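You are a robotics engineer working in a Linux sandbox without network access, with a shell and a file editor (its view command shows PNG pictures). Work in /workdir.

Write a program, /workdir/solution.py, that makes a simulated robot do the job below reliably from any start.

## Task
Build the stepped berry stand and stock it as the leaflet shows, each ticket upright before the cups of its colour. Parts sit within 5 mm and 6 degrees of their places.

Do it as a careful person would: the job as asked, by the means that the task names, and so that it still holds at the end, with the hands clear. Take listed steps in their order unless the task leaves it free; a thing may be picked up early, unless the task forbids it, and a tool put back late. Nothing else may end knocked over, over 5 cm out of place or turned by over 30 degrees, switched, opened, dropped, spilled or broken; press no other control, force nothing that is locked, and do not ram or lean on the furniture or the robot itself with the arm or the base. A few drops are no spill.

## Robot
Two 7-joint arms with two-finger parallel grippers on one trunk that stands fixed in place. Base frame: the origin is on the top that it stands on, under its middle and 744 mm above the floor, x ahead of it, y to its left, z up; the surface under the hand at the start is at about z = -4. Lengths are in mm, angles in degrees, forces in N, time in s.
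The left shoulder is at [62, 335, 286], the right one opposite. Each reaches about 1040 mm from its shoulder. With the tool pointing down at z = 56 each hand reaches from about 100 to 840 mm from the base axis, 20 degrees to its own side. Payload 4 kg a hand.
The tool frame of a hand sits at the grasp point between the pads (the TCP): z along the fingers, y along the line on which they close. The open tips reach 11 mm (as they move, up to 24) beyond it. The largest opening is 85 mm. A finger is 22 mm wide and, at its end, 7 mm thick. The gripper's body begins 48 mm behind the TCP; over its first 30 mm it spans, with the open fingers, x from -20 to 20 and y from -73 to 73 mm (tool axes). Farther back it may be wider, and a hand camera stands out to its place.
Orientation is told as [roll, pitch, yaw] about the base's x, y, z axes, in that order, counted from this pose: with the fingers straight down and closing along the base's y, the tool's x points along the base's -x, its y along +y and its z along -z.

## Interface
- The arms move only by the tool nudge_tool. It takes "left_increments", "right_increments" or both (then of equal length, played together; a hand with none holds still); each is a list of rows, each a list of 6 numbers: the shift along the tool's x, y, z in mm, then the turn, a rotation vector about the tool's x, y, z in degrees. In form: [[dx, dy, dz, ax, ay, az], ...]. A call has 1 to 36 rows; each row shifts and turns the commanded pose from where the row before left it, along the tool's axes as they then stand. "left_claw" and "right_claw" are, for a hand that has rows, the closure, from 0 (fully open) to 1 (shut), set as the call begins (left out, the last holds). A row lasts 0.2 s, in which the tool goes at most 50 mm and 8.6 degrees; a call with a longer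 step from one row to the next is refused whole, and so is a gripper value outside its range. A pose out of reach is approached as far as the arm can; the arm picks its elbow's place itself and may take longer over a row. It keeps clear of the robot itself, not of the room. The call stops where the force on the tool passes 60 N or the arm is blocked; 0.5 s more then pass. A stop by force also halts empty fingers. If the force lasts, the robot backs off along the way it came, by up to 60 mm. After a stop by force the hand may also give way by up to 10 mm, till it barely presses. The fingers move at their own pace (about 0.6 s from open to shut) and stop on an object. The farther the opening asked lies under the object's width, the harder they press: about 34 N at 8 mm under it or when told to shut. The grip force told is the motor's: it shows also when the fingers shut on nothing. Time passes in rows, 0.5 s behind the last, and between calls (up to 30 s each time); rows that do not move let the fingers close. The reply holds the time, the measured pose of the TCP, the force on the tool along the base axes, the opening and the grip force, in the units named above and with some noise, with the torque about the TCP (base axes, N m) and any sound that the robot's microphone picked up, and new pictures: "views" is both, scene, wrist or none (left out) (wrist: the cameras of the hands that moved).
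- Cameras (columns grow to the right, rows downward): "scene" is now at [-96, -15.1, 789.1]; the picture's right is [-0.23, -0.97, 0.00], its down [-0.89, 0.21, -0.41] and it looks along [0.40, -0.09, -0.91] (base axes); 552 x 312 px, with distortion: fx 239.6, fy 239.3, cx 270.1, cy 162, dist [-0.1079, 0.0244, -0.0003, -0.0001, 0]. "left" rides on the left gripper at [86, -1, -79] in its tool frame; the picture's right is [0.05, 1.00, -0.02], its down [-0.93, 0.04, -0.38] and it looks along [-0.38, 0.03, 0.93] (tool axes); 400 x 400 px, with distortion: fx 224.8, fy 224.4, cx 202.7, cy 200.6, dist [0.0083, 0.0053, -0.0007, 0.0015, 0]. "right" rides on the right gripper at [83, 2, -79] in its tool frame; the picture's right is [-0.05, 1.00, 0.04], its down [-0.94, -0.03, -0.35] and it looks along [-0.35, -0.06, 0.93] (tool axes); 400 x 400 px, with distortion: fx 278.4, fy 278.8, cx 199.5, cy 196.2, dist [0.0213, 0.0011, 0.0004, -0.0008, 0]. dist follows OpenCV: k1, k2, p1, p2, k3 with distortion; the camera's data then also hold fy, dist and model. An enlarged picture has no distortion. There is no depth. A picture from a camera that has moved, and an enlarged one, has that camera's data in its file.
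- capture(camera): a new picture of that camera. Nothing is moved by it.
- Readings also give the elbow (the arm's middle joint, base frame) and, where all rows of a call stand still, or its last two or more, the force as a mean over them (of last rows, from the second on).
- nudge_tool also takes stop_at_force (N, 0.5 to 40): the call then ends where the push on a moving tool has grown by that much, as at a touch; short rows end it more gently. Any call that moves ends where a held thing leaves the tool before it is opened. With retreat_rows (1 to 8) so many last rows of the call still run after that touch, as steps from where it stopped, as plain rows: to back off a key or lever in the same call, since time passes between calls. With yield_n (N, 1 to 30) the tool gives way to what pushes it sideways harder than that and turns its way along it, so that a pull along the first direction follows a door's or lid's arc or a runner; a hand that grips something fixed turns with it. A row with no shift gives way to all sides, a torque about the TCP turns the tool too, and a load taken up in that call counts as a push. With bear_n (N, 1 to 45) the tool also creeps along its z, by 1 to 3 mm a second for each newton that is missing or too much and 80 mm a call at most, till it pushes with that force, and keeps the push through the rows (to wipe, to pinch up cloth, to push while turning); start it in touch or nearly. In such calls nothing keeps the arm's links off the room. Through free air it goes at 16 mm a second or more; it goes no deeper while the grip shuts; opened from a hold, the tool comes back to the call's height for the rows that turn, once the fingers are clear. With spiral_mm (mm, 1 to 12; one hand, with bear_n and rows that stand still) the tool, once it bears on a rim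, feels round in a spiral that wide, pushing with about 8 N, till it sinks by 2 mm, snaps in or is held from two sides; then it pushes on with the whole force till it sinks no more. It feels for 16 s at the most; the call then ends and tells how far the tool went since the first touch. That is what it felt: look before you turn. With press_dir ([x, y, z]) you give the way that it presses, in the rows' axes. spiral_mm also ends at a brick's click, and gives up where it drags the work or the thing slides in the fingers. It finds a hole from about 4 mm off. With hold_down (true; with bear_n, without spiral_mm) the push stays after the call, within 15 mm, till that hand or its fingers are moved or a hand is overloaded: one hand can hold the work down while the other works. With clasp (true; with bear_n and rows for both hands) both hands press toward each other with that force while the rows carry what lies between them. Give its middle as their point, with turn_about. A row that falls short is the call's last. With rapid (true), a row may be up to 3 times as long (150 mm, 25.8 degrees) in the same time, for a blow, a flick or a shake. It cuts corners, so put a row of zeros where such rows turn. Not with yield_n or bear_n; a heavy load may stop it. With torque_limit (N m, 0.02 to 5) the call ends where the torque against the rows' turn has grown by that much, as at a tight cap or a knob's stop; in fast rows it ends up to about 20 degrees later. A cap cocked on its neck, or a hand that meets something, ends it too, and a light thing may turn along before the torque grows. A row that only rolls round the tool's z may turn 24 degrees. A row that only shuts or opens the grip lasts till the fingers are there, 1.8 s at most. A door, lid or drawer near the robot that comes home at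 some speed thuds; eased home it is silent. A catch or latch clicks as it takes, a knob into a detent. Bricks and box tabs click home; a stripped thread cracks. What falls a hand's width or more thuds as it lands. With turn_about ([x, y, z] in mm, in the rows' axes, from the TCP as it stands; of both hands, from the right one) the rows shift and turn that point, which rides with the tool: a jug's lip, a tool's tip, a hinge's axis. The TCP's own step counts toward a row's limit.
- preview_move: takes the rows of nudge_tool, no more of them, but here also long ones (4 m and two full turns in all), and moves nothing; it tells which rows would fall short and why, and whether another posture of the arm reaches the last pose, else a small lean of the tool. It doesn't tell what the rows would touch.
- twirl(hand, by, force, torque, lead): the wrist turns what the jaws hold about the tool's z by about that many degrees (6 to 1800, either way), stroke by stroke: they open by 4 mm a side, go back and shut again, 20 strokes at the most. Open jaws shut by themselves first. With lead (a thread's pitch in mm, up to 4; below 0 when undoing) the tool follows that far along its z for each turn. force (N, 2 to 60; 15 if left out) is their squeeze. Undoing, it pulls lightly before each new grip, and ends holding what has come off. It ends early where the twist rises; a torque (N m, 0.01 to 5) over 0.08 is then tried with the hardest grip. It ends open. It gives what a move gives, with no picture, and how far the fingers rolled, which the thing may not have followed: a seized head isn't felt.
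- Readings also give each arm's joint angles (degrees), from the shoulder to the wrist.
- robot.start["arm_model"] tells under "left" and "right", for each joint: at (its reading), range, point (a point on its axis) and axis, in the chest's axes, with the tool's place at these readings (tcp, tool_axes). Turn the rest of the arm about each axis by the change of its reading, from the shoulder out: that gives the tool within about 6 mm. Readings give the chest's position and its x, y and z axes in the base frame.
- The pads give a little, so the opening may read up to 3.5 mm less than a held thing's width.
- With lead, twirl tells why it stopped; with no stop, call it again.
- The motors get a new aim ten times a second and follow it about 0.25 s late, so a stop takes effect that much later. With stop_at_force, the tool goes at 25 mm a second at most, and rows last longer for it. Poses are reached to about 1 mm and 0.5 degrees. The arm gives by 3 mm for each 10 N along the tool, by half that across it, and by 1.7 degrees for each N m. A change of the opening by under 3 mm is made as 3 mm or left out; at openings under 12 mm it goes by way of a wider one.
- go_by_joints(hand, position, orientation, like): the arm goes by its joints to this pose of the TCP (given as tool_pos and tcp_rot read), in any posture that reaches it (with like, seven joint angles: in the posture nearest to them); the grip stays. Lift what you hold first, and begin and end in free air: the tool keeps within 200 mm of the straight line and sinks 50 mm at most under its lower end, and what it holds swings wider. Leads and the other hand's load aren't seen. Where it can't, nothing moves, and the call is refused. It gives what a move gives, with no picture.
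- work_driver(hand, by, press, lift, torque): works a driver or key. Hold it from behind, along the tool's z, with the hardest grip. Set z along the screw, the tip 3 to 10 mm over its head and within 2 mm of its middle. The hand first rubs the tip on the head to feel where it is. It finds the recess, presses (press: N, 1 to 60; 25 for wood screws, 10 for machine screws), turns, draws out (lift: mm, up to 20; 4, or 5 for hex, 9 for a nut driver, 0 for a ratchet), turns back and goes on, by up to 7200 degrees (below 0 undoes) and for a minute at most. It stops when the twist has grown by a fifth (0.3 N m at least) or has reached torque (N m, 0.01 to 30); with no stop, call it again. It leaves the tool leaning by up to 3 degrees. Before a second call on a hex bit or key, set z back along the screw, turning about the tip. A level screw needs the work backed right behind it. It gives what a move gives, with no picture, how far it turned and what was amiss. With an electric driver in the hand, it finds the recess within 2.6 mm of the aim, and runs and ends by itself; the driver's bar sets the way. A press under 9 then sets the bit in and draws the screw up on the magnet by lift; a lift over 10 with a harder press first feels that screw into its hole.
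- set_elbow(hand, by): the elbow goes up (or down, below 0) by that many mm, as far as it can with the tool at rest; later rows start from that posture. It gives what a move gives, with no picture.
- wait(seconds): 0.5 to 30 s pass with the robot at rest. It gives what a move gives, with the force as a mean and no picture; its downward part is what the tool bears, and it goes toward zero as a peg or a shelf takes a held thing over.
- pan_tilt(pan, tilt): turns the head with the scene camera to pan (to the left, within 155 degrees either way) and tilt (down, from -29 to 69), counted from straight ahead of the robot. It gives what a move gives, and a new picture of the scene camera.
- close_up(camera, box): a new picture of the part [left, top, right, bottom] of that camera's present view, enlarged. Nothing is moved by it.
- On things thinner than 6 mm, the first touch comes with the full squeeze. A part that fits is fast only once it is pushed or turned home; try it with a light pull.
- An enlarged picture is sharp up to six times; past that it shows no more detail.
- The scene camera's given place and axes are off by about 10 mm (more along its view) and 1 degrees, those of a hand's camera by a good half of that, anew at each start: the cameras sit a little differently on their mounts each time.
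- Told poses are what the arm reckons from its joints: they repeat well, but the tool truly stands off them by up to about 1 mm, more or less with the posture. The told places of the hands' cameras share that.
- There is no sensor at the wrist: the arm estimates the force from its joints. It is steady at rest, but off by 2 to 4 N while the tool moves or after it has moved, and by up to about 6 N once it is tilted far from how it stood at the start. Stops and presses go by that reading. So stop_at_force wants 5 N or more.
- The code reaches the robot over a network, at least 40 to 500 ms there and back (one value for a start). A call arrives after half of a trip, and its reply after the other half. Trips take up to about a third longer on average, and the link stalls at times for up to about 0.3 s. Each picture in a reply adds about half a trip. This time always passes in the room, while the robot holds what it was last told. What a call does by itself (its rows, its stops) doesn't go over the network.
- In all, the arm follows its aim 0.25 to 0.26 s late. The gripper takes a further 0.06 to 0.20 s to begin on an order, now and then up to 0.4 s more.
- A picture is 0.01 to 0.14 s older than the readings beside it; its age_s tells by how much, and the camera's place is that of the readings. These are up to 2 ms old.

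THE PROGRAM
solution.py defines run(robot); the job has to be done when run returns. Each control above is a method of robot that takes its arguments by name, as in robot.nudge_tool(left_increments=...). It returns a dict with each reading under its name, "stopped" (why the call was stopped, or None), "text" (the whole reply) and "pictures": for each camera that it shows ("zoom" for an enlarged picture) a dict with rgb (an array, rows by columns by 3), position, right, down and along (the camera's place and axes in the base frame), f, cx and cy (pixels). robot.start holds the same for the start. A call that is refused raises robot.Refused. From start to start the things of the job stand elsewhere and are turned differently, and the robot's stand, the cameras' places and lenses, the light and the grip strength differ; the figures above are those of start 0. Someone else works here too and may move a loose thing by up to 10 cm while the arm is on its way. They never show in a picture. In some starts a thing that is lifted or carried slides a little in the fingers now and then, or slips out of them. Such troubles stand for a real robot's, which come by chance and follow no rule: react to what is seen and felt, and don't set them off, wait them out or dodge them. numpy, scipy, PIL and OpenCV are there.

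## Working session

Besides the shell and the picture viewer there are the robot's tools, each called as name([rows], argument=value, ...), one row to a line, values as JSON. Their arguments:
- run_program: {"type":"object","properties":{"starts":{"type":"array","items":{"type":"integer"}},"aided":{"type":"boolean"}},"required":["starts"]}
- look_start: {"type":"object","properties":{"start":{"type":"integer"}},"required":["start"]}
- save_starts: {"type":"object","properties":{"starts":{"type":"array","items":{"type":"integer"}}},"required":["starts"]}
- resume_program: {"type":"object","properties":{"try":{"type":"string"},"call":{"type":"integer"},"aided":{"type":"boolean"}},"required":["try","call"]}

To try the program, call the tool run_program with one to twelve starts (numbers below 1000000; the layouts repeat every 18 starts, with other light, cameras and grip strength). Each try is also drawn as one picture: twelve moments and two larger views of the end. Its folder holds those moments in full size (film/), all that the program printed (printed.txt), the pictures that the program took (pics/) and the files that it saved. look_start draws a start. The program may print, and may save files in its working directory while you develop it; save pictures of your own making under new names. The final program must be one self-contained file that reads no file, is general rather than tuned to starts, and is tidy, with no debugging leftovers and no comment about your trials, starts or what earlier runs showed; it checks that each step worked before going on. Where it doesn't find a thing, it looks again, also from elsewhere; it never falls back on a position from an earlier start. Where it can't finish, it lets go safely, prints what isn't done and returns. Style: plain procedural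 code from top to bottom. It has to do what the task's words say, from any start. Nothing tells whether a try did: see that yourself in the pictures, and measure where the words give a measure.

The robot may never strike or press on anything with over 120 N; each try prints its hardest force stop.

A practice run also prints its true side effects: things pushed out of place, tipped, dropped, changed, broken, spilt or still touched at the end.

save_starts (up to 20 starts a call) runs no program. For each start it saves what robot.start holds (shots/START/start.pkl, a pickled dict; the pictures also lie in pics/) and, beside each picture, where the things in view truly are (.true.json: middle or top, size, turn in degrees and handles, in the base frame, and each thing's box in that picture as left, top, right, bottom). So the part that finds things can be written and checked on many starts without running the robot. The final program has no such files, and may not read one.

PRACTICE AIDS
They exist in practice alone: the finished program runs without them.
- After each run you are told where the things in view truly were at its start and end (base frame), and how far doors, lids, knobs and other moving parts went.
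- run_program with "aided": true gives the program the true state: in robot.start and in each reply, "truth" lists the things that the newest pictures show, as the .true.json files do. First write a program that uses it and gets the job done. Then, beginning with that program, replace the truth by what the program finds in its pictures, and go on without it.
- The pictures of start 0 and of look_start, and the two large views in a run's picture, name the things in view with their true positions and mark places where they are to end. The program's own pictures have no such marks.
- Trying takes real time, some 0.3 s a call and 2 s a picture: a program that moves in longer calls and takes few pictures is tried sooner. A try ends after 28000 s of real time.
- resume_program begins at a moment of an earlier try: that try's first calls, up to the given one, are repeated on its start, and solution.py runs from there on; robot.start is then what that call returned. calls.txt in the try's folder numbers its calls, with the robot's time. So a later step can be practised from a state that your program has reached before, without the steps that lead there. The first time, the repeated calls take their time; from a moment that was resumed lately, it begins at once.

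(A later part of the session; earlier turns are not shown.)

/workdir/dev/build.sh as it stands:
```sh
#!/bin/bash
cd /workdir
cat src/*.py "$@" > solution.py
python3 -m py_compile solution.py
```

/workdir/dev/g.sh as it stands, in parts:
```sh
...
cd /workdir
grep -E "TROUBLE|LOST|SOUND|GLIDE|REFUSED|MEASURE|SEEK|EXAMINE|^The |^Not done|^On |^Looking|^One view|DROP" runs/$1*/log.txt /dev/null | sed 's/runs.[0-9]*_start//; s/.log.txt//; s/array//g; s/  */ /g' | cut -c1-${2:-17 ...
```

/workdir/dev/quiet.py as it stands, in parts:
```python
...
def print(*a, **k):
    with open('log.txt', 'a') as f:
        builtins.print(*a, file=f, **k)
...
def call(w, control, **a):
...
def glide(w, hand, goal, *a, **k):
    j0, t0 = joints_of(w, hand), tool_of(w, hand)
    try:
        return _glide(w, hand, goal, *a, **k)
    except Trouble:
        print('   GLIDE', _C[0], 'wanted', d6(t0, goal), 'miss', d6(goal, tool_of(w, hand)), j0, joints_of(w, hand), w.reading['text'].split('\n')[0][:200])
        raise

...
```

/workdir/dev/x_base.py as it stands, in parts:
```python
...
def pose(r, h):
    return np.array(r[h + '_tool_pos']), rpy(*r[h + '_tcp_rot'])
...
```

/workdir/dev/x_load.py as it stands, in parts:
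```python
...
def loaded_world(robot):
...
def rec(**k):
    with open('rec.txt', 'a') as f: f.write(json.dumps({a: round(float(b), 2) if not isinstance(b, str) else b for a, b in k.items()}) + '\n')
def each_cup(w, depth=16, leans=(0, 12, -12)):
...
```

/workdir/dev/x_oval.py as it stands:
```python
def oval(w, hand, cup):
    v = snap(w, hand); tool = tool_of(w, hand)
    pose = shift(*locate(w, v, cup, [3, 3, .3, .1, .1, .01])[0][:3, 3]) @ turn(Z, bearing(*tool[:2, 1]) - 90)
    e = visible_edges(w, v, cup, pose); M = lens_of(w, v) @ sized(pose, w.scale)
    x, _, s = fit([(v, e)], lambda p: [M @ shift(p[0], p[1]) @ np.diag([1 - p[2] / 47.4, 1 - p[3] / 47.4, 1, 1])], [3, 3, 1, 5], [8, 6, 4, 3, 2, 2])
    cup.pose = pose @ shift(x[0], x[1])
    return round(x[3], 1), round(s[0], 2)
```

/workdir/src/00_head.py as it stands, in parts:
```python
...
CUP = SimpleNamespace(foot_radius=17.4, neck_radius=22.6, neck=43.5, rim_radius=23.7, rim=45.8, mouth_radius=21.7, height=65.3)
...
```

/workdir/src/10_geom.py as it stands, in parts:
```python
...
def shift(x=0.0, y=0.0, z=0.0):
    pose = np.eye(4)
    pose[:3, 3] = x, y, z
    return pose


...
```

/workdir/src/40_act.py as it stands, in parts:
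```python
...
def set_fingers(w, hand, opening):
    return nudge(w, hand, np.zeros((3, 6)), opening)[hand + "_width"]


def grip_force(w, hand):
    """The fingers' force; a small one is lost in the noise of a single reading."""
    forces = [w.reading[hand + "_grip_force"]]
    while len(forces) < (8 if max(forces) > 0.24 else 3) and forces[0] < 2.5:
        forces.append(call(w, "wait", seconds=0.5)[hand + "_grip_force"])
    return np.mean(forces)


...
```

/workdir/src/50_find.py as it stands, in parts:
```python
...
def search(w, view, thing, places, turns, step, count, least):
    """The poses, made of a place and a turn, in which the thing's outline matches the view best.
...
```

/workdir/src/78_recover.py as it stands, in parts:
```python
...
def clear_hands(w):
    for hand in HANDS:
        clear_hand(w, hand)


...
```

```bash
cd /workdir && grep -B1 -E "wedge .* True" runs/058_start{125,119,124}/log.txt | grep -v '^--' | sed 's/runs.058_start//; s/.log.txt//' | cut -c1-330
```

```text
125-  trace -0.06 -0.28 1/0.1/0.3 1/0.1/1.2 2/0.1/1.5 2/0.5/2.2 3/0.5/1.8 5/0.5/2.1 6/0.5/1.9 11/0.9/3.2
125:  slid 14.4  wedge 3.6 2.7 3.2 True
125-  trace -0.6 -0.14 2/-0.1/0.7 2/0.3/1.3 2/0.3/1.9 3/0.3/1.9 3/0.7/1.6 5/0.7/2.2 7/0.7/2.0 9/0.7/2.5 10/1.1/2.9 10/1.1/3.5 11/1.1/4.1
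125:  slid 13.8  wedge 3.2 2.7 4.1 True
125-  trace 0.03 -0.15 4/-0.2/0.6 4/-0.2/0.8 3/0.2/1.6 4/0.2/2.1 4/0.2/1.5 5/0.6/2.6 6/0.6/2.1 10/1.0/2.8 9/1.0/3.4 13/1.0/3.5
125:  slid 13.4  wedge 3.8 2.7 3.5 True
125-  trace 0.15 -0.1 4/-0.1/0.0 4/0.3/1.8 4/0.3/2.0 4/0.7/1.9 4/0.7/2.1 4/0.7/2.1 11/0.7/2.5
125:  slid 15.0  wedge 3.9 3.1 2.5 True
125-  trace 0.3 -0.45 1/-0.1/0.1 2/-0.1/0.3 2/0.3/2.1 4/0.3/1.8 3/0.3/1.9 4/0.3/2.1 6/0.3/2.7 8/0.3/2.9 7/0.7/3.1 11/0.7/3.0
125:  slid 14.1  wedge 4.1 3.1 3.0 True
125-  trace 0.09 -0.36 1/0.0/0.2 2/0.0/0.7 4/0.4/2.3 3/0.4/2.3 4/0.4/2.1 4/0.4/1.8 5/0.8/2.9 7/0.8/2.5 7/1.2/4.8 11/1.2/3.7
125:  slid 13.5  wedge 4.0 2.7 3.7 True
119-  trace 0.27 -0.28 2/0.0/0.6 4/0.4/1.2 4/0.7/2.4 5/0.7/2.4 5/0.7/2.7 5/1.1/3.0 10/1.1/2.7 6/1.7/2.6 9/1.7/3.4 7/1.7/3.3 10/2.1/4.1 12/2.1/3.9
119:  slid 12.5  wedge 3.6 1.2 3.9 True
119-  trace 0.42 -0.53 1/-0.1/0.5 2/-0.1/0.9 2/0.2/0.8 3/0.2/1.4 3/0.2/1.3 4/0.6/2.2 6/0.6/2.5 8/1.2/2.8 10/1.2/3.5 9/1.6/3.2 11/1.6/2.9
119:  slid 12.4  wedge 3.2 1.2 2.9 True
124-  trace -0.57 -0.44 0/0.4/0.6 3/0.4/2.1 6/0.7/3.8 9/1.1/6.7 9/1.1/6.1 7/1.1/9.4 7/1.5/8.0 7/1.5/8.9 8/1.9/10.6 8/1.9/10.6 11/1.9/10.5
124:  slid 14.9  wedge 3.3 2.0 10.5 True
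124-  trace 0.27 -0.38 0/-0.4/0.1 1/-0.4/0.5 2/0.0/0.8 2/0.0/2.4 3/0.3/3.3 4/0.3/4.1 6/0.3/4.0 14/0.7/4.8
124:  slid 13.6  wedge 2.3 1.3 4.8 True
124-  trace 0.0 -0.11 0/-0.1/0.0 0/-0.1/0.3 0/-0.1/0.1 1/0.2/0.8 1/0.2/1.7 2/0.2/2.2 4/0.2/2.3 8/0.6/3.3 11/0.6/4.4
124:  slid 13.0  wedge 1.9 1.3 4.4 True
```

```bash
cd /workdir && for f in runs/*/rec.txt; do echo "$f $(wc -l < $f) $(head -1 $f | cut -c1-200)"; done; ls -t dev/x_*.py | head -30 | tr '\n' ' '; grep -l twirl dev/*.py
```

```text
runs/048_start75/rec.txt 433 {"cup": 0.0, "way": "close", "under": 2.0, "got": 1.04, "force": 2.8, "stop": 0.0}
runs/048_start79/rec.txt 213 {"cup": 0.0, "way": "close", "under": 2.0, "got": 1.5, "force": 0.3, "stop": 0.0}
runs/053_start104/rec.txt 120 [0, 0, null, [[23, 24.4, 4.7, 4.3, 2.2, false], [21, 23.1, 5.8, 3.8, 3.1, false], [19, 20.2, 5.3, 3.5, 4.7, false], [17, 19.2, 6.1, 3.5, 5.8, false], [15, 17.2, 5.8, 3.2, 5.1, false], [13, 15.6, 6.9, 
runs/053_start74/rec.txt 85 [0, 0, null, [[23, 24.9, 3.7, 4.1, 2.0, false], [21, 23.7, 6.0, 3.8, 4.0, false], [19, 21.9, 6.7, 3.8, 5.1, false], [17, 19.7, 4.9, 3.8, 5.3, false], [15, 18.0, 5.2, 3.5, 6.3, false], [13, 16.2, 6.2, 
runs/053_start78/rec.txt 50 [0, 0, null, [[23, 24.6, 3.5, 3.8, 2.6, false], [21, 22.4, 3.4, 3.8, 3.2, false], [19, 20.7, 3.0, 3.8, 3.3, false], [17, 18.7, 3.8, 3.4, 3.4, false], [15, 15.5, -0.8, 2.7, 6.9, false], [13, 15.4, 5.1,
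runs/053_start82/rec.txt 101 [0, 0, null, [[23, 25.4, 0.9, 4.6, 0.9, false], [21, 24.0, 2.0, 4.6, 1.7, false], [19, 21.9, 4.3, 4.3, 4.0, false], [17, 19.6, 3.9, 4.3, 4.1, false], [15, 18.5, 5.6, 4.3, 5.1, false], [13, 17.1, 5.8, 
runs/054_start104/rec.txt 166 [0, 0, null, [[33, 33.3, 0, 2.4, 0.0, false, 0.14964331547759002], [26, 26.3, 1.5, 2.7, 0.0, false, -0.017878863568967063], [23, 23.5, 3.7, 2.4, 0.6, false, 0.23072703376823256], [21, 21.6, 3.7, 2.4, 
runs/054_start78/rec.txt 64 [0, 0, null, [[33, 32.9, 0, 2.7, 0.0, false, 0.24458549725068224], [26, 26.1, -0.4, 2.7, 0.1, false, 0.6794426197027406], [23, 22.8, 0.0, 2.2, 0.2, false, -0.19033794146355376], [21, 21.6, 0.5, 2.2, 0
dev/x_shuffle.py dev/x_load.py dev/x_oval.py dev/x_cup7.py dev/x_cup6.py dev/x_cup5.py dev/x_cup4.py dev/x_cup3.py dev/x_truth.py dev/x_cup2.py dev/x_res.py dev/x_cup.py dev/x_rel.py dev/x_base.py dev/x_cup3.py
dev/x_cup4.py
```

```bash
cd /workdir && cat dev/x_cup3.py dev/x_cup4.py dev/x_cup5.py; for r in 044 045 046 047 048 049 050 051 052; do for d in runs/${r}_*; do echo "$d: $(grep -c . $d/printed.txt) $(grep -c twirl $d/calls.txt)"; done; done | tr '\n' ';'
```

```text
PLAN = [(1, 4.2), (15, 4.2), (1, 6.0), (1, 3.0), (1.6, 2.0), 'twirl', (15, 6.0), (1, 5.0), (1, 3.6)]
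def run(robot):
    w = truth_world(robot)
    cups = [t for t in w.things if t.kind == 'cup']
    w.room['y'] = block([-500, min(t.pose[1, 3] for t in w.things) - 110, 0], [900, -1500, 1280])
    w.room['y2'] = block([-500, max(450, max(t.pose[1, 3] for t in w.things) + 110), 0], [900, 1500, 1280])
    w.room['x'] = block([640, -900, 0], [900, 900, 280]); w.room['l'] = block([545, -280, 0], [900, 300, 280])
    def sf(hand, o, n=3):
        return nudge(w, hand, np.zeros((n, 6)), o)
    for h in HANDS:
        print('strength', nudge(w, h, np.zeros((12, 6)), 0)[h + '_grip_force'], end=' '); sf(h, 85)
    print([t.colour[0] for t in cups])
    i = 0
    for n, thing in enumerate(cups):
        try:
            s = w.scale
            g = new_grip(s * (CUP.rim - 1) * Z, 2 * s * CUP.rim_radius, 20, np.eye(4), 0, 0)
            opts = [(best_approach(w, h, thing, thing.pose @ likenesses(thing) @ g.pose, g.width + 15, True), h) for h in HANDS]
            (c, tool, joints), hand = min(opts, key=lambda o: o[0][0])
            if tool is None: continue
            travel(w, other_hand(hand), PARKED); travel(w, hand, joints)
            glide(w, hand, tool @ shift(z=-50), 10, g.width + 15)
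            t = true_of(w, hand, thing)
            if length(tool[:2, 3] - t['centre'][:2]) < 3 and not feel(w, hand, tool, 5):
                p = PLAN[i]; i += 1
                out = []
                if p == 'twirl':
                    sf(hand, g.width + 3)
                    try:
                        r = call(w, 'twirl', hand=hand, by=-6, force=3, lead=-0.1)
                        out.append(r['text'].replace('\n', ' | ')[:420] + ' W %.1f F %.1f' % (r[hand + '_width'] - g.width, r[hand + '_grip_force']))
                        r = call(w, 'wait', seconds=1)
                        out.append('W %.1f F %.1f' % (r[hand + '_width'] - g.width, r[hand + '_grip_force']))
                    except Trouble as e:
                        out.append(str(e))
                    snap(w, hand)
                    p = (1, 4.2); reps = 1
                else:
                    reps = 16
                for k in range(reps):
                    sf(hand, g.width + p[0])
                    r = sf(hand, g.width - p[1])
                    out.append('%.1f/%.1f' % (g.width - r[hand + '_width'], r[hand + '_grip_force']))
                    if k == 0: snap(w, hand)
                    if r['stopped']:
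                        out.append('BREAK'); snap(w, hand); break
                print(thing.colour[0], hand[0], p, ' '.join(out))
            sf(hand, g.width + 15)
            glide(w, hand, tool_of(w, hand) @ shift(z=-HOVER), 20)
        except Trouble as t:
            print('T', t)
PLAN = [(20, (1.4, -1.8, -4.9)), (33, (1, -4.2)), (20, 'twirl'), (4, (1, -4.2)), (33, (1, -7)), (20, (3.5, -0.3, -3.4)), (28, (1, -4.2)), (20, (1, -8)), (20, (1.4, -2.3))]
def run(robot):
    w = loaded_world(robot)
    def sf(hand, o, n=3):
        return nudge(w, hand, np.zeros((n, 6)), o)
    for i, thing, hand, g, t in at_cups(w, [p[0] for p in PLAN]):
        p, out = PLAN[i][1], []
        if p == 'twirl':
            for lead in (-0.1, -1):
                sf(hand, g.width + 3)
                try:
                    r = call(w, 'twirl', hand=hand, by=-6 if lead > -1 else -200, force=3, lead=lead)
                    out.append(r['text'].split('\n')[0][:420] + ' W %.1f F %.1f' % (r[hand + '_width'] - g.width, r[hand + '_grip_force']))
                    r = call(w, 'wait', seconds=1)
                    out.append('W %.1f F %.1f\n' % (r[hand + '_width'] - g.width, r[hand + '_grip_force']))
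                except Trouble as e:
                    out.append(str(e))
        else:
            for k in range(10):
                stop = False
                for o in p:
                    r = sf(hand, g.width + o); stop |= bool(r['stopped'])
                out.append('%.1f/%.1f' % (g.width - r[hand + '_width'], r[hand + '_grip_force']))
                if k == 0: snap(w, hand)
                if stop:
                    out.append('BREAK'); snap(w, hand); break
        print(thing.colour[0], hand[0], t['centre'][:2], PLAN[i], ' '.join(out))
def run(robot):
    w = loaded_world(robot)
    def sf(hand, o, n=3):
        return nudge(w, hand, np.zeros((n, 6)), o)
    for i, thing, hand, g, t in at_cups(w, [20] * 9):
        out = []
        for k in range(12):
            stop = False
            if k == 0 or i % 2: sf(hand, g.width + 1.7)
            a = sf(hand, g.width - 1.5)
            r = sf(hand, g.width - 4.56)
            out.append('%.1f/%.1f>%.1f/%.1f' % (g.width - a[hand + '_width'], a[hand + '_grip_force'], g.width - r[hand + '_width'], r[hand + '_grip_force']))
            if r['stopped'] or a['stopped']:
                out.append('BREAK%d' % bool(a['stopped']))
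                if r[hand + '_grip_force'] < 0.6: break
        print(thing.colour[0], hand[0], t['centre'][:2], i % 2, ' '.join(out))
runs/044_*:  ;runs/045_start78: 18 0;runs/046_start78: 7 0;runs/047_start78: 67 0;runs/048_start75: 1 0;runs/048_start79: 1 0;runs/049_start1: 0 0;runs/049_start73: 0 0;runs/049_start78: 0 0;runs/049_start79: 0 0;runs/049_start81: 0 0;runs/049_start82: 0 0;runs/050_start100: 1 0;runs/050_start101: 1 0;runs/050_start102: 1 0;runs/050_start103: 1 0;runs/050_start104: 1 0;runs/050_start78: 1 0;runs/050_start81: 1 0;runs/050_start82: 1 0;runs/051_start1: 1 0;runs/051_start104: 1 0;runs/051_start79: 1 0;runs/051_start82: 1 0;runs/052_start1: 1 0;runs/052_start104: 1 0;runs/052_start79: 1 0;runs/052_start82: 1 0;grep: runs/044_*/printed.txt: No such file or directory
grep: runs/044_*/calls.txt: No such file or directory
```

```bash
cd /workdir && cat dev/x_cup7.py; tail -25 runs/055_start78/solution.py; cat runs/055_start78/printed.txt runs/055_start78/log.txt 2>/dev/null | cut -c1-260 | head -40; cat runs/046_start78/printed.txt | cut -c1-600
```

```text
PLAN = [(0, 20), (24, 20), (36, 15), (48, 11), (12, 20), (0, 13), (58, 13), (36, 20)]
def run(robot):
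    w = loaded_world(robot)
    cups = [t for t in w.things if t.kind == 'cup']
    last = 'right'
    for lean, depth in PLAN:
        s = w.scale
        opts = []
        for thing in cups[:4]:
            for l in {lean, -lean}:
                g = new_grip(s * (CUP.rim - 1) * Z, 2 * s * CUP.rim_radius, depth, np.eye(4), l, 0)
                opts += [(best_approach(w, h, thing, thing.pose @ likenesses(thing) @ g.pose, g.width + 12, True), h, g, thing) for h in HANDS]
        (c, tool, joints), hand, g, thing = min(opts, key=lambda o: o[0][0] + 3 * (o[1] != last))
        if c == np.inf: continue
        cups = [x for x in cups if x is not thing]; last = hand
        out = []
        try:
            travel(w, other_hand(hand), PARKED); travel(w, hand, joints)
            for squeeze in (4.5, 5.5):
                glide(w, hand, shift(z=50) @ tool, 10, g.width - squeeze)
                t = true_of(w, hand, thing)
                if length(thing.pose[:2, 3] - t['centre'][:2]) > 12: out.append('moved'); break
                at = shift(*(t['centre'][:2] - thing.pose[:2, 3])) @ tool
                glide(w, hand, shift(z=34) @ at, 6)
                r = nudge(w, hand, np.vstack([rows_between(tool_of(w, hand), at, 1.5), np.zeros((1, 6))]), stop_at_force=20)
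                out.append('| %.1f: left %.0f %.1f/%.1f F%.0f%s' % (squeeze, tool_of(w, hand)[2, 3] - at[2, 3], g.width - r[hand + '_width'], r[hand + '_grip_force'], r[hand + '_wrist_force'][2], '!' * bool(r['stopped'])))
                snap(w, hand); t1 = min((x for x in TRUTH['last'] if x['name'].endswith('cup')), key=lambda x: length(np.array(x['centre']) - t['centre']))
                p = tool_of(w, hand)
                r = nudge(w, hand, np.vstack([rows_between(p, shift(z=12) @ p, 4), np.zeros((4, 6))]))
                r2 = call(w, 'wait', seconds=8)
                t2 = true_of(w, hand, thing)
                out.append('moved %.0f lift %.0f tilt %.0f f %.1f %.1f' % (length(np.array(t1['centre']) - t['centre']), t2['centre'][2] - t['centre'][2], t2['tilt'], r[hand + '_grip_force'], r2[hand + '_grip_force']))
                nudge(w, hand, rows_between(tool_of(w, hand), shift(z=1) @ p, 4))
                set_fingers(w, hand, g.width + 10)
                glide(w, hand, shift(z=50) @ tool, 10)
        except Trouble as e:
            out.append(str(e)[:50]); set_fingers(w, hand, g.width + 10); back_off(w, hand)
        print(thing.colour[0], hand[0], lean, depth, ' '.join(out))
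def glide(w, hand, goal, *a, **k):
    j0, t0 = joints_of(w, hand), tool_of(w, hand)
    try:
        return _glide(w, hand, goal, *a, **k)
    except Trouble:
        print('   GLIDE', _C[0], 'wanted', d6(t0, goal), 'miss', d6(goal, tool_of(w, hand)), j0, joints_of(w, hand), w.reading['text'].split('\n')[0][:200])
        raise

def lost(w, hand):
    snap(w, 'scene')
    print('LOST', [(t['name'], t['centre'], t['tilt']) for t in call(w, 'capture', camera='scene').get('truth', []) if t['tilt']])
def run(robot):
    w = new_world(robot); P = builtins.print; h = 'right'
    def trial(name, f):
        P(name, *['%.1f' % (f(k) - 43.5) for k in range(9)], end=' | ')
    def mv(k, o=None): return nudge(w, h, [[0, 0, (-1) ** k * 5, 0, 0, (-1) ** k * 5]] * 2, o)[h + '_width']
    S = lambda o: set_fingers(w, h, o)
    trial('60', lambda k: (S(60), S(43.5))[-1])
    trial('85', lambda k: (S(85), S(43.5))[-1])
    trial('var', lambda k: (S(48 + 1.3 * k), S(43.5))[-1])
    trial('onlymove', lambda k: mv(k))
    trial('move', lambda k: (S(60), mv(k), S(43.5))[-1])
    trial('moving', lambda k: (S(60), mv(k, 43.5))[-1])
    trial('shut', lambda k: (S(0), S(43.5))[-1])
    trial('ask', lambda k: (S(60), S(43.5 + .1 * k) - .1 * k)[-1])
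60 -0.3 -0.3 -0.3 -0.3 -0.3 -0.3 -0.3 -0.3 -0.3 | 85 0.1 0.1 -0.3 0.9 0.1 0.1 0.4 0.4 0.1 | var 0.1 0.1 0.1 0.1 0.1 0.1 0.1 0.1 0.1 | onlymove 0.1 0.1 0.1 0.1 0.1 0.1 0.1 0.1 0.1 | move 0.1 0.1 0.1 0.1 0.1 0.1 0.1 0.1 0.1 | moving 0.1 0.1 -0.3 -0.3 -0.3 -0.3 -
(np.float64(-1.2), np.float64(0.85))
False 2.2 1.6 [0.1, 0.6, 1.5] (np.float64(-0.1), np.float64(0.82)) (np.float64(-1.2), np.float64(0.86))
False 3.0 2.5 [-0.2, 0.1, 2.6] (np.float64(0.5), np.float64(0.85)) (np.float64(-1.1), np.float64(0.87))
False 2.7 2.0 [0.1, 0.7, 1.0] (np.float64(0.1), np.float64(0.78)) (np.float64(-1.0), np.float64(0.89))
False 2.7 1.3 [0.3, 1.0, 1.0] (np.float64(0.6), np.float64(0.8)) (np.float64(-0.9), np.float64(0.85))
False 3.0 2.9 [0.5, 0.6, 1.7] (np.float64(0.7), np.float64(0.8)) (np.float64(-1.2), np.float64(0.87))
False 2.7 1.7 [0.3, 0.1, 0.7] (np.float64(0.1), np.float64(0.78)) (np.float64(-1.0), np.float64(0.87))
```

```bash
cd /workdir && cat > dev/x_cup8.py <<'EOF'
def run(robot):
    w = loaded_world(robot); W = 2 * w.scale * CUP.rim_radius
    for i, hand, cup, rel in each_cup(w):
        S = lambda o: set_fingers(w, hand, o) - o
        for k in range(12):
            opening = W - 4.1
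            glide(w, hand, shift(z=55) @ shift(*cup.pose[:3, 3]) @ rel, 20)
            for spare in np.arange(0.6, -0.8, -0.03) * (1 if k < 9 else -1):
                S(0); S(opening + spare + 14)
                play = S(opening + spare)
                if (play + spare < 0.05) if k < 9 else (play + spare > -0.05): break
            a = S(opening + spare + 14)
            glide(w, hand, shift(*cup.pose[:3, 3]) @ rel, 10)
            b = S(opening + spare + 3.7); t0 = w.reading['clock']
            c = S(opening + spare); f = w.reading[hand + '_grip_force']; st = bool(w.reading['stopped']); dt = w.reading['clock'] - t0
            r = call(w, 'wait', seconds=2); c2, f2 = r[hand + '_width'] - opening - spare, grip_force(w, hand)
            d = S(opening + spare + 14)
            glide(w, hand, shift(z=40) @ shift(*cup.pose[:3, 3]) @ rel, 15)
            dent, sup = oval(w, hand, cup)
            rec(i=i, k=k, hand=hand[0], spare=spare, play=play, a=a, b=b, c=c, f=f, st=st, dt=dt, c2=c2, f2=f2, d=d, dent=dent)
            if dent > 3 or f2 < 0.3: break
    clear_hands(w)
EOF
dev/build.sh dev/quiet.py dev/x_load.py dev/x_oval.py dev/x_cup8.py && python3 -c "import solution"
```

```text
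(no output)
```

run_program(starts=[78,104,125,79], aided=true)

```text
start 78: the program ran to its end; ended at 6719 s after 4259 calls; force stops 0; side effects: bs cranberry0 broken; bs blueberry0 broken; bs blueberry1 broken; bs gooseberry1 broken; bs gooseberry2 broken; picture: runs/059_start78/film.png
truly, at the start (base frame, mm): grooved plinth middle [263.0, 53.0, 14.0], turned -94.0 degrees; stepped side middle [441.0, 205.0, 59.0], turned 88.0 degrees; stepped side middle [490.0, 204.0, 59.0], turned 88.0 degrees; cup tread middle [171.0, 457.0, 3.0], turned 90.0 degrees; cup tread middle [294.0, 359.0, 3.0], turned -89.0 degrees; cup tread middle [391.0, 361.0, 3.0], turned -99.0 degrees; cranberry cup middle [194.0, -277.0, 29.0], turned -80.0 degrees; cranberry cup middle [338.0, -446.0, 29.0], turned 23.0 degrees; cranberry cup middle [559.0, -266.0, 29.0], turned 162.0 degrees; cranberry ticket middle [406.0, -256.0, 20.0], turned -93.0 degrees; blueberry cup middle [226.0, -165.0, 29.0], turned -106.0 degrees; blueberry cup middle [-10.0, -194.0, 29.0], turned 32.0 degrees; blueberry cup middle [430.0, -64.0, 29.0], turned -80.0 degrees; blueberry ticket middle [410.0, -184.0, 21.0], turned -93.0 degrees; gooseberry cup middle [342.0, -383.0, 29.0], turned 162.0 degrees; gooseberry cup middle [101.0, -166.0, 29.0], turned 80.0 degrees
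truly, at the end (base frame, mm): grooved plinth middle [263.0, 53.0, 14.0], turned -94.0 degrees; stepped side middle [441.0, 205.0, 59.0], turned 88.0 degrees; stepped side middle [490.0, 204.0, 59.0], turned 88.0 degrees; cup tread middle [171.0, 457.0, 3.0], turned 90.0 degrees; cup tread middle [294.0, 359.0, 3.0], turned -89.0 degrees; cup tread middle [391.0, 361.0, 3.0], turned -99.0 degrees; cranberry cup middle [194.0, -278.0, 29.0], turned -80.0 degrees; cranberry cup middle [339.0, -448.0, 29.0], turned 23.0 degrees; cranberry cup middle [555.0, -267.0, 29.0], turned 162.0 degrees; cranberry ticket middle [406.0, -256.0, 20.0], turned -93.0 degrees; blueberry cup middle [226.0, -165.0, 29.0], turned -105.0 degrees; blueberry cup middle [-10.0, -194.0, 29.0], turned 31.0 degrees; blueberry cup middle [432.0, -62.0, 29.0], turned -78.0 degrees; blueberry ticket middle [410.0, -184.0, 21.0], turned -93.0 degrees; gooseberry cup middle [343.0, -383.0, 29.0], turned 163.0 degrees; gooseberry cup middle [100.0, -167.0, 29.0], turned 82.0 degrees

start 104: the program ran to its end; ended at 8284 s after 5402 calls; force stops 0; side effects: bs blueberry0 broken; picture: runs/059_start104/film.png
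truly, at the start (base frame, mm): grooved plinth middle [227.0, 125.0, 17.0], turned -5.0 degrees; stepped side middle [559.0, 425.0, 62.0], turned 76.0 degrees; stepped side middle [607.0, 413.0, 62.0], turned 76.0 degrees; cup tread middle [141.0, 432.0, 6.0], turned 2.0 degrees; cup tread middle [340.0, 444.0, 6.0], turned -98.0 degrees; cup tread middle [435.0, 375.0, 6.0], turned -105.0 degrees; cranberry cup middle [506.0, -23.0, 32.0], turned -2.0 degrees; cranberry cup middle [319.0, -313.0, 32.0], turned 157.0 degrees; cranberry cup middle [175.0, -92.0, 32.0], turned 164.0 degrees; cranberry ticket middle [427.0, -235.0, 23.0], turned -96.0 degrees; blueberry cup middle [410.0, 116.0, 32.0], turned 100.0 degrees; blueberry cup middle [184.0, -386.0, 32.0], turned -71.0 degrees; blueberry cup middle [416.0, -51.0, 32.0], turned 146.0 degrees; blueberry ticket middle [435.0, -163.0, 23.0], turned 84.0 degrees; gooseberry cup middle [261.0, -132.0, 32.0], turned 6.0 degrees; gooseberry cup middle [399.0, -423.0, 32.0], turned -131.0 degrees
truly, at the end (base frame, mm): grooved plinth middle [227.0, 125.0, 17.0], turned -5.0 degrees; stepped side middle [559.0, 425.0, 62.0], turned 76.0 degrees; stepped side middle [607.0, 413.0, 62.0], turned 76.0 degrees; cup tread middle [141.0, 432.0, 6.0], turned 2.0 degrees; cup tread middle [340.0, 444.0, 6.0], turned -98.0 degrees; cup tread middle [435.0, 375.0, 6.0], turned -105.0 degrees; cranberry cup middle [509.0, -29.0, 32.0], turned 1.0 degrees; cranberry cup middle [319.0, -316.0, 32.0], turned 159.0 degrees; cranberry cup middle [175.0, -94.0, 32.0], turned 166.0 degrees; cranberry ticket middle [427.0, -235.0, 23.0], turned -96.0 degrees; blueberry cup middle [412.0, 115.0, 32.0], turned 102.0 degrees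; blueberry cup middle [182.0, -384.0, 32.0], turned -73.0 degrees; blueberry cup middle [417.0, -53.0, 32.0], turned 143.0 degrees; blueberry ticket middle [435.0, -163.0, 23.0], turned 84.0 degrees; gooseberry cup middle [262.0, -135.0, 32.0], turned 3.0 degrees; gooseberry cup middle [398.0, -425.0, 32.0], turned -133.0 degrees

start 125: the program ran to its end; ended at 6511 s after 3998 calls; force stops 0; side effects: bs cranberry0 broken; bs cranberry1 broken; bs cranberry2 broken; bs blueberry0 broken; bs blueberry1 broken; bs blueberry2 broken; picture: runs/059_start125/film.png
truly, at the start (base frame, mm): grooved plinth middle [403.0, 43.0, 15.0], turned 174.0 degrees; stepped side middle [564.0, 348.0, 64.0], turned 91.0 degrees; stepped side middle [617.0, 349.0, 64.0], turned 91.0 degrees; cup tread middle [179.0, 373.0, 4.0], turned -96.0 degrees; cup tread middle [394.0, 390.0, 4.0], turned -107.0 degrees; cup tread middle [476.0, 358.0, 4.0], turned -102.0 degrees; cranberry cup middle [191.0, -391.0, 32.0], turned -169.0 degrees; cranberry cup middle [561.0, -329.0, 32.0], turned 24.0 degrees; cranberry cup middle [395.0, -466.0, 32.0], turned -22.0 degrees; cranberry ticket middle [423.0, -255.0, 22.0], turned -102.0 degrees; blueberry cup middle [286.0, -203.0, 32.0], turned 93.0 degrees; blueberry cup middle [182.0, -246.0, 32.0], turned 153.0 degrees; blueberry cup middle [269.0, -323.0, 32.0], turned 42.0 degrees; blueberry ticket middle [439.0, -178.0, 22.0], turned 78.0 degrees; gooseberry cup middle [103.0, 128.0, 32.0], turned -44.0 degrees; gooseberry cup middle [136.0, -166.0, 32.0], turned 90.0 degrees
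truly, at the end (base frame, mm): grooved plinth middle [403.0, 43.0, 15.0], turned 174.0 degrees; stepped side middle [564.0, 348.0, 64.0], turned 91.0 degrees; stepped side middle [617.0, 349.0, 64.0], turned 91.0 degrees; cup tread middle [179.0, 373.0, 4.0], turned -96.0 degrees; cup tread middle [394.0, 390.0, 4.0], turned -107.0 degrees; cup tread middle [476.0, 358.0, 4.0], turned -102.0 degrees; cranberry cup middle [191.0, -393.0, 32.0], turned -168.0 degrees; cranberry cup middle [562.0, -327.0, 32.0], turned 24.0 degrees; cranberry cup middle [396.0, -464.0, 32.0], turned -23.0 degrees; cranberry ticket middle [423.0, -255.0, 22.0], turned -102.0 degrees; blueberry cup middle [285.0, -203.0, 32.0], turned 92.0 degrees; blueberry cup middle [182.0, -247.0, 32.0], turned 153.0 degrees; blueberry cup middle [268.0, -323.0, 32.0], turned 42.0 degrees; blueberry ticket middle [439.0, -178.0, 22.0], turned 78.0 degrees; gooseberry cup middle [96.0, 127.0, 32.0], turned -45.0 degrees; gooseberry cup middle [135.0, -166.0, 32.0], turned 91.0 degrees

start 79: the program ran to its end; ended at 10692 s after 5446 calls; force stops 0; side effects: bs cranberry0 broken; bs cranberry2 broken; bs blueberry0 broken; bs blueberry1 broken; bs gooseberry0 broken; bs gooseberry2 broken; picture: runs/059_start79/film.png
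truly, at the start (base frame, mm): grooved plinth middle [368.0, -36.0, 8.0], turned -97.0 degrees; stepped side middle [561.0, 278.0, 58.0], turned 63.0 degrees; stepped side middle [608.0, 254.0, 58.0], turned 63.0 degrees; cup tread middle [201.0, 293.0, -3.0], turned 81.0 degrees; cup tread middle [319.0, 358.0, -3.0], turned -102.0 degrees; cup tread middle [445.0, 294.0, -3.0], turned -105.0 degrees; cranberry cup middle [177.0, -87.0, 26.0], turned 75.0 degrees; cranberry cup middle [353.0, -294.0, 26.0], turned -91.0 degrees; cranberry cup middle [265.0, -329.0, 26.0], turned 169.0 degrees; cranberry ticket middle [439.0, -354.0, 16.0], turned -99.0 degrees; blueberry cup middle [531.0, -307.0, 26.0], turned 112.0 degrees; blueberry cup middle [609.0, -430.0, 26.0], turned 5.0 degrees; blueberry cup middle [174.0, -217.0, 26.0], turned 99.0 degrees; blueberry ticket middle [427.0, -433.0, 16.0], turned 81.0 degrees; gooseberry cup middle [147.0, 110.0, 26.0], turned -50.0 degrees; gooseberry cup middle [154.0, -368.0, 26.0], turned 163.0 degrees
truly, at the end (base frame, mm): grooved plinth middle [368.0, -36.0, 8.0], turned -97.0 degrees; stepped side middle [561.0, 278.0, 58.0], turned 63.0 degrees; stepped side middle [608.0, 254.0, 58.0], turned 63.0 degrees; cup tread middle [201.0, 293.0, -3.0], turned 81.0 degrees; cup tread middle [319.0, 358.0, -3.0], turned -102.0 degrees; cup tread middle [445.0, 294.0, -3.0], turned -105.0 degrees; cranberry cup middle [171.0, -84.0, 26.0], turned 76.0 degrees; cranberry cup middle [352.0, -287.0, 26.0], turned -93.0 degrees; cranberry cup middle [264.0, -331.0, 26.0], turned 166.0 degrees; cranberry ticket middle [439.0, -354.0, 16.0], turned -99.0 degrees; blueberry cup middle [532.0, -302.0, 26.0], turned 110.0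 degrees; blueberry cup middle [611.0, -426.0, 26.0], turned 7.0 degrees; blueberry cup middle [174.0, -220.0, 26.0], turned 102.0 degrees; blueberry ticket middle [427.0, -433.0, 16.0], turned 81.0 degrees; gooseberry cup middle [143.0, 111.0, 26.0], turned -50.0 degrees; gooseberry cup middle [154.0, -368.0, 26.0], turned 163.0 degrees
```

```bash
cd /workdir; cat > /tmp/a.py <<'EOF'
import json,glob,numpy as np
for f in sorted(glob.glob('runs/059*/rec.txt')):
    R=[json.loads(l) for l in open(f)]
    print('##',f,len(R))
    for h in 'lr':
        for wide in (0,1):
            S=[r for r in R if r['hand']==h and (r['k']>=9)==wide and r['dent']<2.2 and r['f2']>.3]
            if S: print(h,wide,len(S),' '.join('%s %.2f±%.2f'%(k,np.mean([r[k] for r in S]),np.std([r[k] for r in S])) for k in('play','a','b','c','c2','f','f2','d','dt')))
    for n,r in enumerate(R):
        if r['dent']>=2.2 or r['f2']<=.3 or r['st'] or r['f']>6.5: print('  ',' '.join('%s %s'%(k,v) for k,v in r.items()))
EOF
python3 /tmp/a.py
```

```text
## runs/059_start104/rec.txt 107
l 0 18 play -0.41±0.08 a 0.12±0.50 b -0.11±0.08 c 0.85±0.41 c2 0.85±0.41 f 3.53±0.68 f2 3.68±0.80 d 0.19±0.26 dt 1.15±0.05
l 1 6 play 0.67±0.10 a 0.48±0.10 b -0.12±0.21 c 0.54±1.08 c2 0.54±1.08 f 4.88±1.91 f2 4.97±2.13 d 0.24±0.34 dt 1.33±0.18
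r 0 63 play -0.39±0.09 a 0.05±0.50 b -0.09±0.09 c 0.83±0.30 c2 0.83±0.30 f 3.81±0.85 f2 3.82±0.78 d 0.26±0.20 dt 1.18±0.08
r 1 19 play 0.68±0.13 a 0.48±0.13 b -0.07±0.23 c 0.51±0.73 c2 0.51±0.73 f 5.45±1.00 f2 5.39±1.03 d 0.18±0.27 dt 1.31±0.15
   i 1.0 k 3.0 hand r spare 0.27 play -0.5 a 0.6 b -0.2 c 0.3 f 6.6 st 0.0 dt 1.1 c2 0.3 f2 5.7 d 0.3 dent -1.3
   i 1.0 k 7.0 hand r spare 0.21 play -0.44 a 0.66 b -0.14 c 0.36 f 6.7 st 0.0 dt 1.1 c2 0.36 f2 6.7 d 0.36 dent -1.3
   i 4.0 k 10.0 hand r spare -0.21 play 0.48 a 0.28 b -0.22 c -0.02 f 6.9 st 0.0 dt 1.4 c2 -0.02 f2 6.7 d -0.02 dent -0.2
   i 4.0 k 11.0 hand r spare -0.54 play 0.81 a 0.61 b -0.19 c 0.01 f 7.0 st 0.0 dt 1.2 c2 0.01 f2 6.3 d 0.31 dent 0.3
   i 5.0 k 9.0 hand r spare -0.51 play 0.78 a 0.58 b -0.22 c -0.02 f 6.6 st 0.0 dt 1.2 c2 -0.02 f2 6.8 d 0.28 dent -0.6
   i 5.0 k 10.0 hand r spare -0.33 play 0.6 a 0.4 b -0.4 c 1.7 f 0.1 st 1.0 dt 1.7 c2 1.7 f2 0.03 d 0.4 dent 6.0
## runs/059_start125/rec.txt 62
l 0 16 play -0.29±0.10 a -0.01±0.36 b 0.04±0.10 c 0.83±0.19 c2 0.88±0.19 f 2.08±0.35 f2 1.98±0.32 d 0.51±0.13 dt 1.30±0.11
r 0 37 play -0.34±0.12 a 0.08±0.43 b -0.00±0.16 c 0.91±0.30 c2 0.87±0.20 f 2.09±0.58 f2 2.15±0.41 d 0.42±0.21 dt 1.29±0.13
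   i 0.0 k 9.0 hand r spare -0.33 play 0.54 a 0.54 b 0.84 c 0.14 f 0.0 st 1.0 dt 1.8 c2 0.14 f2 0.0 d 0.24 dent 2.8
   i 1.0 k 9.0 hand r spare -0.09 play 0.3 a 0.3 b -0.1 c 0.7 f 0.1 st 1.0 dt 1.6 c2 0.7 f2 0.03 d 0.7 dent 1.7
   i 2.0 k 0.0 hand r spare 0.24 play -0.43 a -0.33 b -0.13 c 2.27 f 4.1 st 1.0 dt 1.4 c2 0.77 f2 3.3 d -0.03 dent -1.0
   i 2.0 k 1.0 hand r spare 0.18 play -0.37 a -0.27 b -0.07 c 0.43 f 0.0 st 1.0 dt 1.7 c2 0.43 f2 0.03 d 0.43 dent 2.1
   i 3.0 k 9.0 hand r spare -0.51 play 0.72 a 0.72 b -0.08 c 0.32 f 0.1 st 1.0 dt 1.8 c2 0.32 f2 0.1 d 0.42 dent 2.4
   i 4.0 k 9.0 hand r spare -0.33 play 0.54 a 0.54 b 0.14 c 0.14 f 0.1 st 1.0 dt 1.7 c2 0.14 f2 0.03 d 0.24 dent 3.7
   i 5.0 k 1.0 hand l spare -0.06 play -0.13 a -0.03 b 0.17 c 0.27 f 0.1 st 1.0 dt 1.8 c2 0.27 f2 0.03 d 0.27 dent 2.2
   i 6.0 k 9.0 hand l spare -0.42 play 0.63 a 0.63 b -0.17 c -0.17 f 0.0 st 1.0 dt 1.7 c2 -0.17 f2 0.07 d -0.07 dent 3.5
   i 7.0 k 3.0 hand l spare 0.03 play -0.22 a -0.12 b 0.08 c 0.18 f 0.1 st 1.0 dt 1.8 c2 0.18 f2 0.07 d 0.18 dent 3.3
   i 8.0 k 3.0 hand l spare -0.21 play 0.02 a 0.12 b 0.32 c 0.02 f 0.1 st 1.0 dt 1.9 c2 0.02 f2 0.07 d 0.12 dent 3.7
## runs/059_start78/rec.txt 91
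l 0 46 play -0.33±0.10 a 0.05±0.46 b -0.03±0.10 c 1.06±0.25 c2 1.03±0.19 f 3.59±0.69 f2 3.77±0.67 d 0.30±0.17 dt 1.22±0.06
l 1 6 play 0.61±0.06 a 0.71±0.06 b -0.28±0.06 c 0.61±0.06 c2 0.61±0.06 f 5.45±0.26 f2 5.43±0.45 d -0.04±0.28 dt 1.23±0.05
r 0 27 play -0.33±0.07 a 0.14±0.47 b -0.03±0.07 c 0.92±0.22 c2 0.93±0.20 f 3.43±0.60 f2 3.49±0.55 d 0.33±0.12 dt 1.23±0.10
r 1 7 play 0.56±0.09 a 0.66±0.09 b 0.12±0.44 c 0.62±0.22 c2 0.67±0.17 f 5.60±0.54 f2 5.41±0.52 d -0.06±0.29 dt 1.31±0.18
   i 1.0 k 9.0 hand l spare -0.24 play 0.58 a 0.68 b 0.08 c 0.58 f 0.0 st 1.0 dt 1.8 c2 0.58 f2 0.0 d 0.68 dent 4.4
   i 2.0 k 7.0 hand l spare 0.3 play -0.36 a 0.84 b -0.06 c 2.14 f 5.4 st 1.0 dt 1.3 c2 0.84 f2 5.4 d -0.36 dent -1.3
   i 2.0 k 9.0 hand l spare -0.27 play 0.61 a 0.71 b -0.29 c 0.21 f 0.0 st 1.0 dt 1.6 c2 0.21 f2 0.0 d 0.21 dent 4.6
   i 3.0 k 3.0 hand l spare 0.27 play -0.33 a -0.33 b -0.03 c 0.47 f 0.2 st 1.0 dt 1.6 c2 0.47 f2 0.07 d 0.37 dent 4.7
   i 7.0 k 10.0 hand r spare -0.24 play 0.58 a 0.68 b -0.32 c 0.18 f 0.1 st 1.0 dt 1.6 c2 0.18 f2 0.03 d 0.18 dent 4.3
   i 8.0 k 7.0 hand l spare 0.24 play -0.3 a -0.3 b -0.0 c -0.3 f 0.0 st 1.0 dt 1.6 c2 -0.3 f2 0.07 d -0.3 dent 5.2
## runs/059_start79/rec.txt 89
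l 0 18 play -0.47±0.09 a 0.38±0.51 b -0.04±0.12 c -0.14±0.62 c2 -0.11±0.58 f 2.84±0.97 f2 2.96±1.14 d 0.17±0.16 dt 1.64±0.18
l 1 3 play 0.70±0.00 a 0.80±0.00 b -0.03±0.24 c -0.07±0.38 c2 -0.07±0.38 f 4.17±1.23 f2 4.30±1.35 d 0.10±0.14 dt 1.60±0.00
r 0 53 play -0.45±0.09 a 0.07±0.51 b -0.03±0.13 c 0.18±0.37 c2 0.18±0.37 f 2.94±0.90 f2 2.99±0.82 d 0.17±0.14 dt 1.66±0.21
r 1 9 play 0.59±0.10 a 0.63±0.22 b -0.00±0.21 c -0.24±0.82 c2 -0.24±0.82 f 4.23±1.24 f2 4.15±1.26 d 0.25±0.25 dt 1.74±0.16
   i 1.0 k 8.0 hand r spare 0.06 play -0.46 a 0.44 b -0.06 c 0.04 f 0.0 st 1.0 dt 2.0 c2 0.04 f2 0.14 d 0.14 dent 5.2
   i 2.0 k 10.0 hand r spare -0.36 play 0.46 a 0.56 b -0.44 c -0.04 f 0.1 st 1.0 dt 2.3 c2 -0.04 f2 0.1 d 0.06 dent 5.8
   i 3.0 k 9.0 hand l spare -0.54 play 0.64 a 0.74 b -0.26 c 0.94 f 0.1 st 1.0 dt 2.3 c2 0.64 f2 0.12 d -0.06 dent 6.1
   i 4.0 k 10.0 hand r spare -0.39 play 0.49 a 0.59 b 0.89 c 0.79 f 0.1 st 1.0 dt 2.0 c2 0.79 f2 0.11 d 0.09 dent 6.1
   i 5.0 k 11.0 hand r spare -0.42 play 0.52 a 0.62 b 0.92 c 1.42 f 0.0 st 1.0 dt 2.0 c2 1.42 f2 0.1 d 0.62 dent 2.6
   i 6.0 k 11.0 hand r spare -0.45 play 0.55 a 0.65 b -0.35 c 0.55 f 0.0 st 1.0 dt 2.0 c2 0.55 f2 0.15 d 0.65 dent 1.7
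```

```bash
cd /workdir && grep -l BREAK runs/*/printed.txt runs/*/log.txt 2>/dev/null; for f in $(grep -l BREAK runs/0[34]*/printed.txt runs/0[34]*/log.txt 2>/dev/null); do echo "# $f"; grep -E "^[rgb] [lr] " $f | grep -v twirl | awk '{n=0; for(i=1;i<=NF;i++) if($i ~ /\//) n++; s=""; for(i=3;i<=NF;i++) if($i !~ /\// && $i !~ /BREAK/) s=s" "$i; print $2, s, "n="n, $(NF-2), $(NF-1), $NF}' | cut -c1-110; done | head -90
```

```text
runs/038_start1/log.txt
runs/038_start3/log.txt
runs/038_start79/log.txt
runs/039_start1/log.txt
runs/039_start79/log.txt
runs/040_start1/log.txt
runs/040_start79/log.txt
# runs/038_start1/log.txt
r  (1, 4.2) n=1 4.2) 3.9/0.5 BREAK
r  (15, 4.2) n=9 3.5/0.9 3.9/0.0 BREAK
l  (1, 6.0) n=1 6.0) 5.5/3.3 BREAK
r  (1, 3.0) n=4 2.7/1.0 3.5/0.0 BREAK
r  (1.6, 2.0) n=16 2.3/0.4 1.9/0.6 1.9/0.7
# runs/038_start3/log.txt
r  (1, 4.2) n=1 4.2) 4.2/0.1 BREAK
r  (15, 4.2) n=4 3.0/6.0 3.7/0.1 BREAK
r  (1, 6.0) n=16 4.2/8.7 4.2/8.1 4.2/9.0
r  (1, 3.0) n=1 3.0) 2.3/4.9 BREAK
r  (1.6, 2.0) n=16 1.3/0.1 1.3/0.0 1.3/0.1
# runs/038_start79/log.txt
l  (1, 4.2) n=2 3.2/2.0 4.1/0.0 BREAK
l  (15, 4.2) n=3 3.2/1.2 3.2/0.0 BREAK
l  (1, 6.0) n=4 5.4/2.5 4.9/0.4 BREAK
l  (1, 3.0) n=3 2.4/0.7 1.6/0.2 BREAK
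r  (1.6, 2.0) n=16 2.2/0.5 1.6/0.6 1.6/0.4
# runs/039_start1/log.txt
r  [433.0, -444.0] (20, (1.4, -1.8, -4.9)) n=10 4.5/1.2 4.5/1.0 4.5/1.2
r  [442.0, -379.0] (33, (1, -4.2)) n=2 4.1/3.7 4.5/1.0 BREAK
r  [541.0, -188.0] (4, (1, -4.2)) n=10 4.1/1.6 3.7/1.7 3.7/0.6
r  [320.0, -533.0] (33, (1, -7)) n=5 6.5/1.7 7.3/0.0 BREAK
r  [228.0, -596.0] (20, (3.5, -0.3, -3.4)) n=10 4.1/3.3 2.9/1.6 2.9/0.8
l  [272.0, -333.0] (28, (1, -4.2)) n=3 3.3/2.8 3.3/0.2 BREAK
# runs/039_start79/log.txt
l  [265.0, -329.0] (20, (1.4, -1.8, -4.9)) n=10 6.1/4.8 4.5/0.1 BREAK
r  [609.0, -430.0] (33, (1, -4.2)) n=6 3.7/1.1 4.0/0.1 BREAK
r  [147.0, 110.0] (4, (1, -4.2)) n=2 3.7/3.4 4.0/2.0 BREAK
r  [531.0, -307.0] (33, (1, -7)) n=6 6.4/1.5 6.1/0.3 BREAK
l  [177.0, -87.0] (20, (3.5, -0.3, -3.4)) n=3 2.9/1.3 2.9/0.0 BREAK
l  [174.0, -217.0] (28, (1, -4.2)) n=10 4.0/1.7 4.0/2.1 3.7/1.8
# runs/040_start1/log.txt
r  [433.0, -444.0] 0 n=12 1.3/0.1>4.1/1.6 1.3/0.0>3.7/0.2 BREAK0
r  [442.0, -379.0] 1 n=10 1.3/0.2>3.7/1.8 1.3/0.1>4.1/0.0 BREAK0
r  [625.0, -427.0] 0 n=4 1.3/0.2>3.7/2.1 0.9/0.8>3.3/0.1 BREAK0
r  [541.0, -188.0] 1 n=12 0.9/0.4>5.3/4.3 0.9/0.0>5.3/4.3 0.9/0.1>4.5/2.4
r  [320.0, -533.0] 0 n=2 1.7/0.6>4.5/4.5 0.9/0.0>3.7/0.0 BREAK0
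r  [228.0, -596.0] 1 n=1 1 1.3/0.5>4.1/0.0 BREAK0
l  [272.0, -333.0] 0 n=8 1.7/0.3>4.1/1.9 1.3/0.1>4.1/0.1 BREAK0
# runs/040_start79/log.txt
r  [609.0, -430.0] 0 n=6 1.2/0.0>5.6/5.1 1.2/0.1>4.5/0.4 BREAK0
r  [353.0, -294.0] 1 n=12 2.1/0.2>4.5/2.2 1.5/0.0>4.0/1.6 1.2/0.0>4.0/1.1
r  [147.0, 110.0] 0 n=2 1.2/0.5>5.6/4.9 1.2/0.2>4.0/0.0 BREAK0
r  [531.0, -307.0] 1 n=6 1.2/0.5>5.6/5.7 1.2/0.1>3.1/0.1 BREAK0
l  [177.0, -87.0] 0 n=5 1.5/0.1>4.0/2.7 1.2/0.5>3.7/0.2 BREAK0
l  [174.0, -217.0] 1 n=2 1.5/0.3>4.0/3.5 1.2/0.5>4.5/0.1 BREAK0
```

```bash
cd /workdir && cat > dev/wl3.py <<'EOF'
import sys,glob,re,collections,numpy as np
T=collections.defaultdict(list)
for r in sys.argv[1:]:
  for f in sorted(glob.glob('/workdir/runs/%s*/log.txt'%r)):
    tr=None
    for l in open(f):
        m=re.search(r'cup (left|right) cost \S+ lean (\d+)',l)
        if m: lean=int(m[2])
        if l.startswith('  trace'): tr=np.array([[float(x) for x in t.split('/')] for t in l.split()[3:]])
        m=re.search(r'slid (\S+)\s+wedge (\S+) (\S+) (\S+) (\S+)',l)
        if m and tr is not None:
            F=float(m[4]); T[lean].append((m[5]=='True', m[5]=='True' and F<4.9, tr[:,0].max(), tr[:,0].max()/max(F,1), F, f[14:26].replace('_start',':').strip('/')))
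for lean,v in sorted(T.items()):
    print(lean,'n',len(v),'caught',sum(x[0] for x in v),'at low force',sum(x[1] for x in v),'push/F %.2f max %.2f'%(np.mean([x[3] for x in v]),np.max([x[3] for x in v])),collections.Counter(x[5] for x in v if x[1]).most_common())
EOF
python3 dev/wl3.py 056 057 058
```

```text
0 n 192 caught 51 at low force 22 push/F 2.14 max 6.67 [('058:125', 6), ('056:1/l', 3), ('056:82', 3), ('058:117', 3), ('057:117', 2), ('058:119', 2), ('058:124', 2), ('058:79', 1)]
1 n 1 caught 0 at low force 0 push/F 1.23 max 1.23 []
12 n 112 caught 14 at low force 4 push/F 1.66 max 3.53 [('056:1/l', 2), ('056:78', 1), ('057:117', 1)]
24 n 49 caught 7 at low force 0 push/F 1.49 max 3.48 []
36 n 2 caught 0 at low force 0 push/F 0.74 max 0.87 []
```

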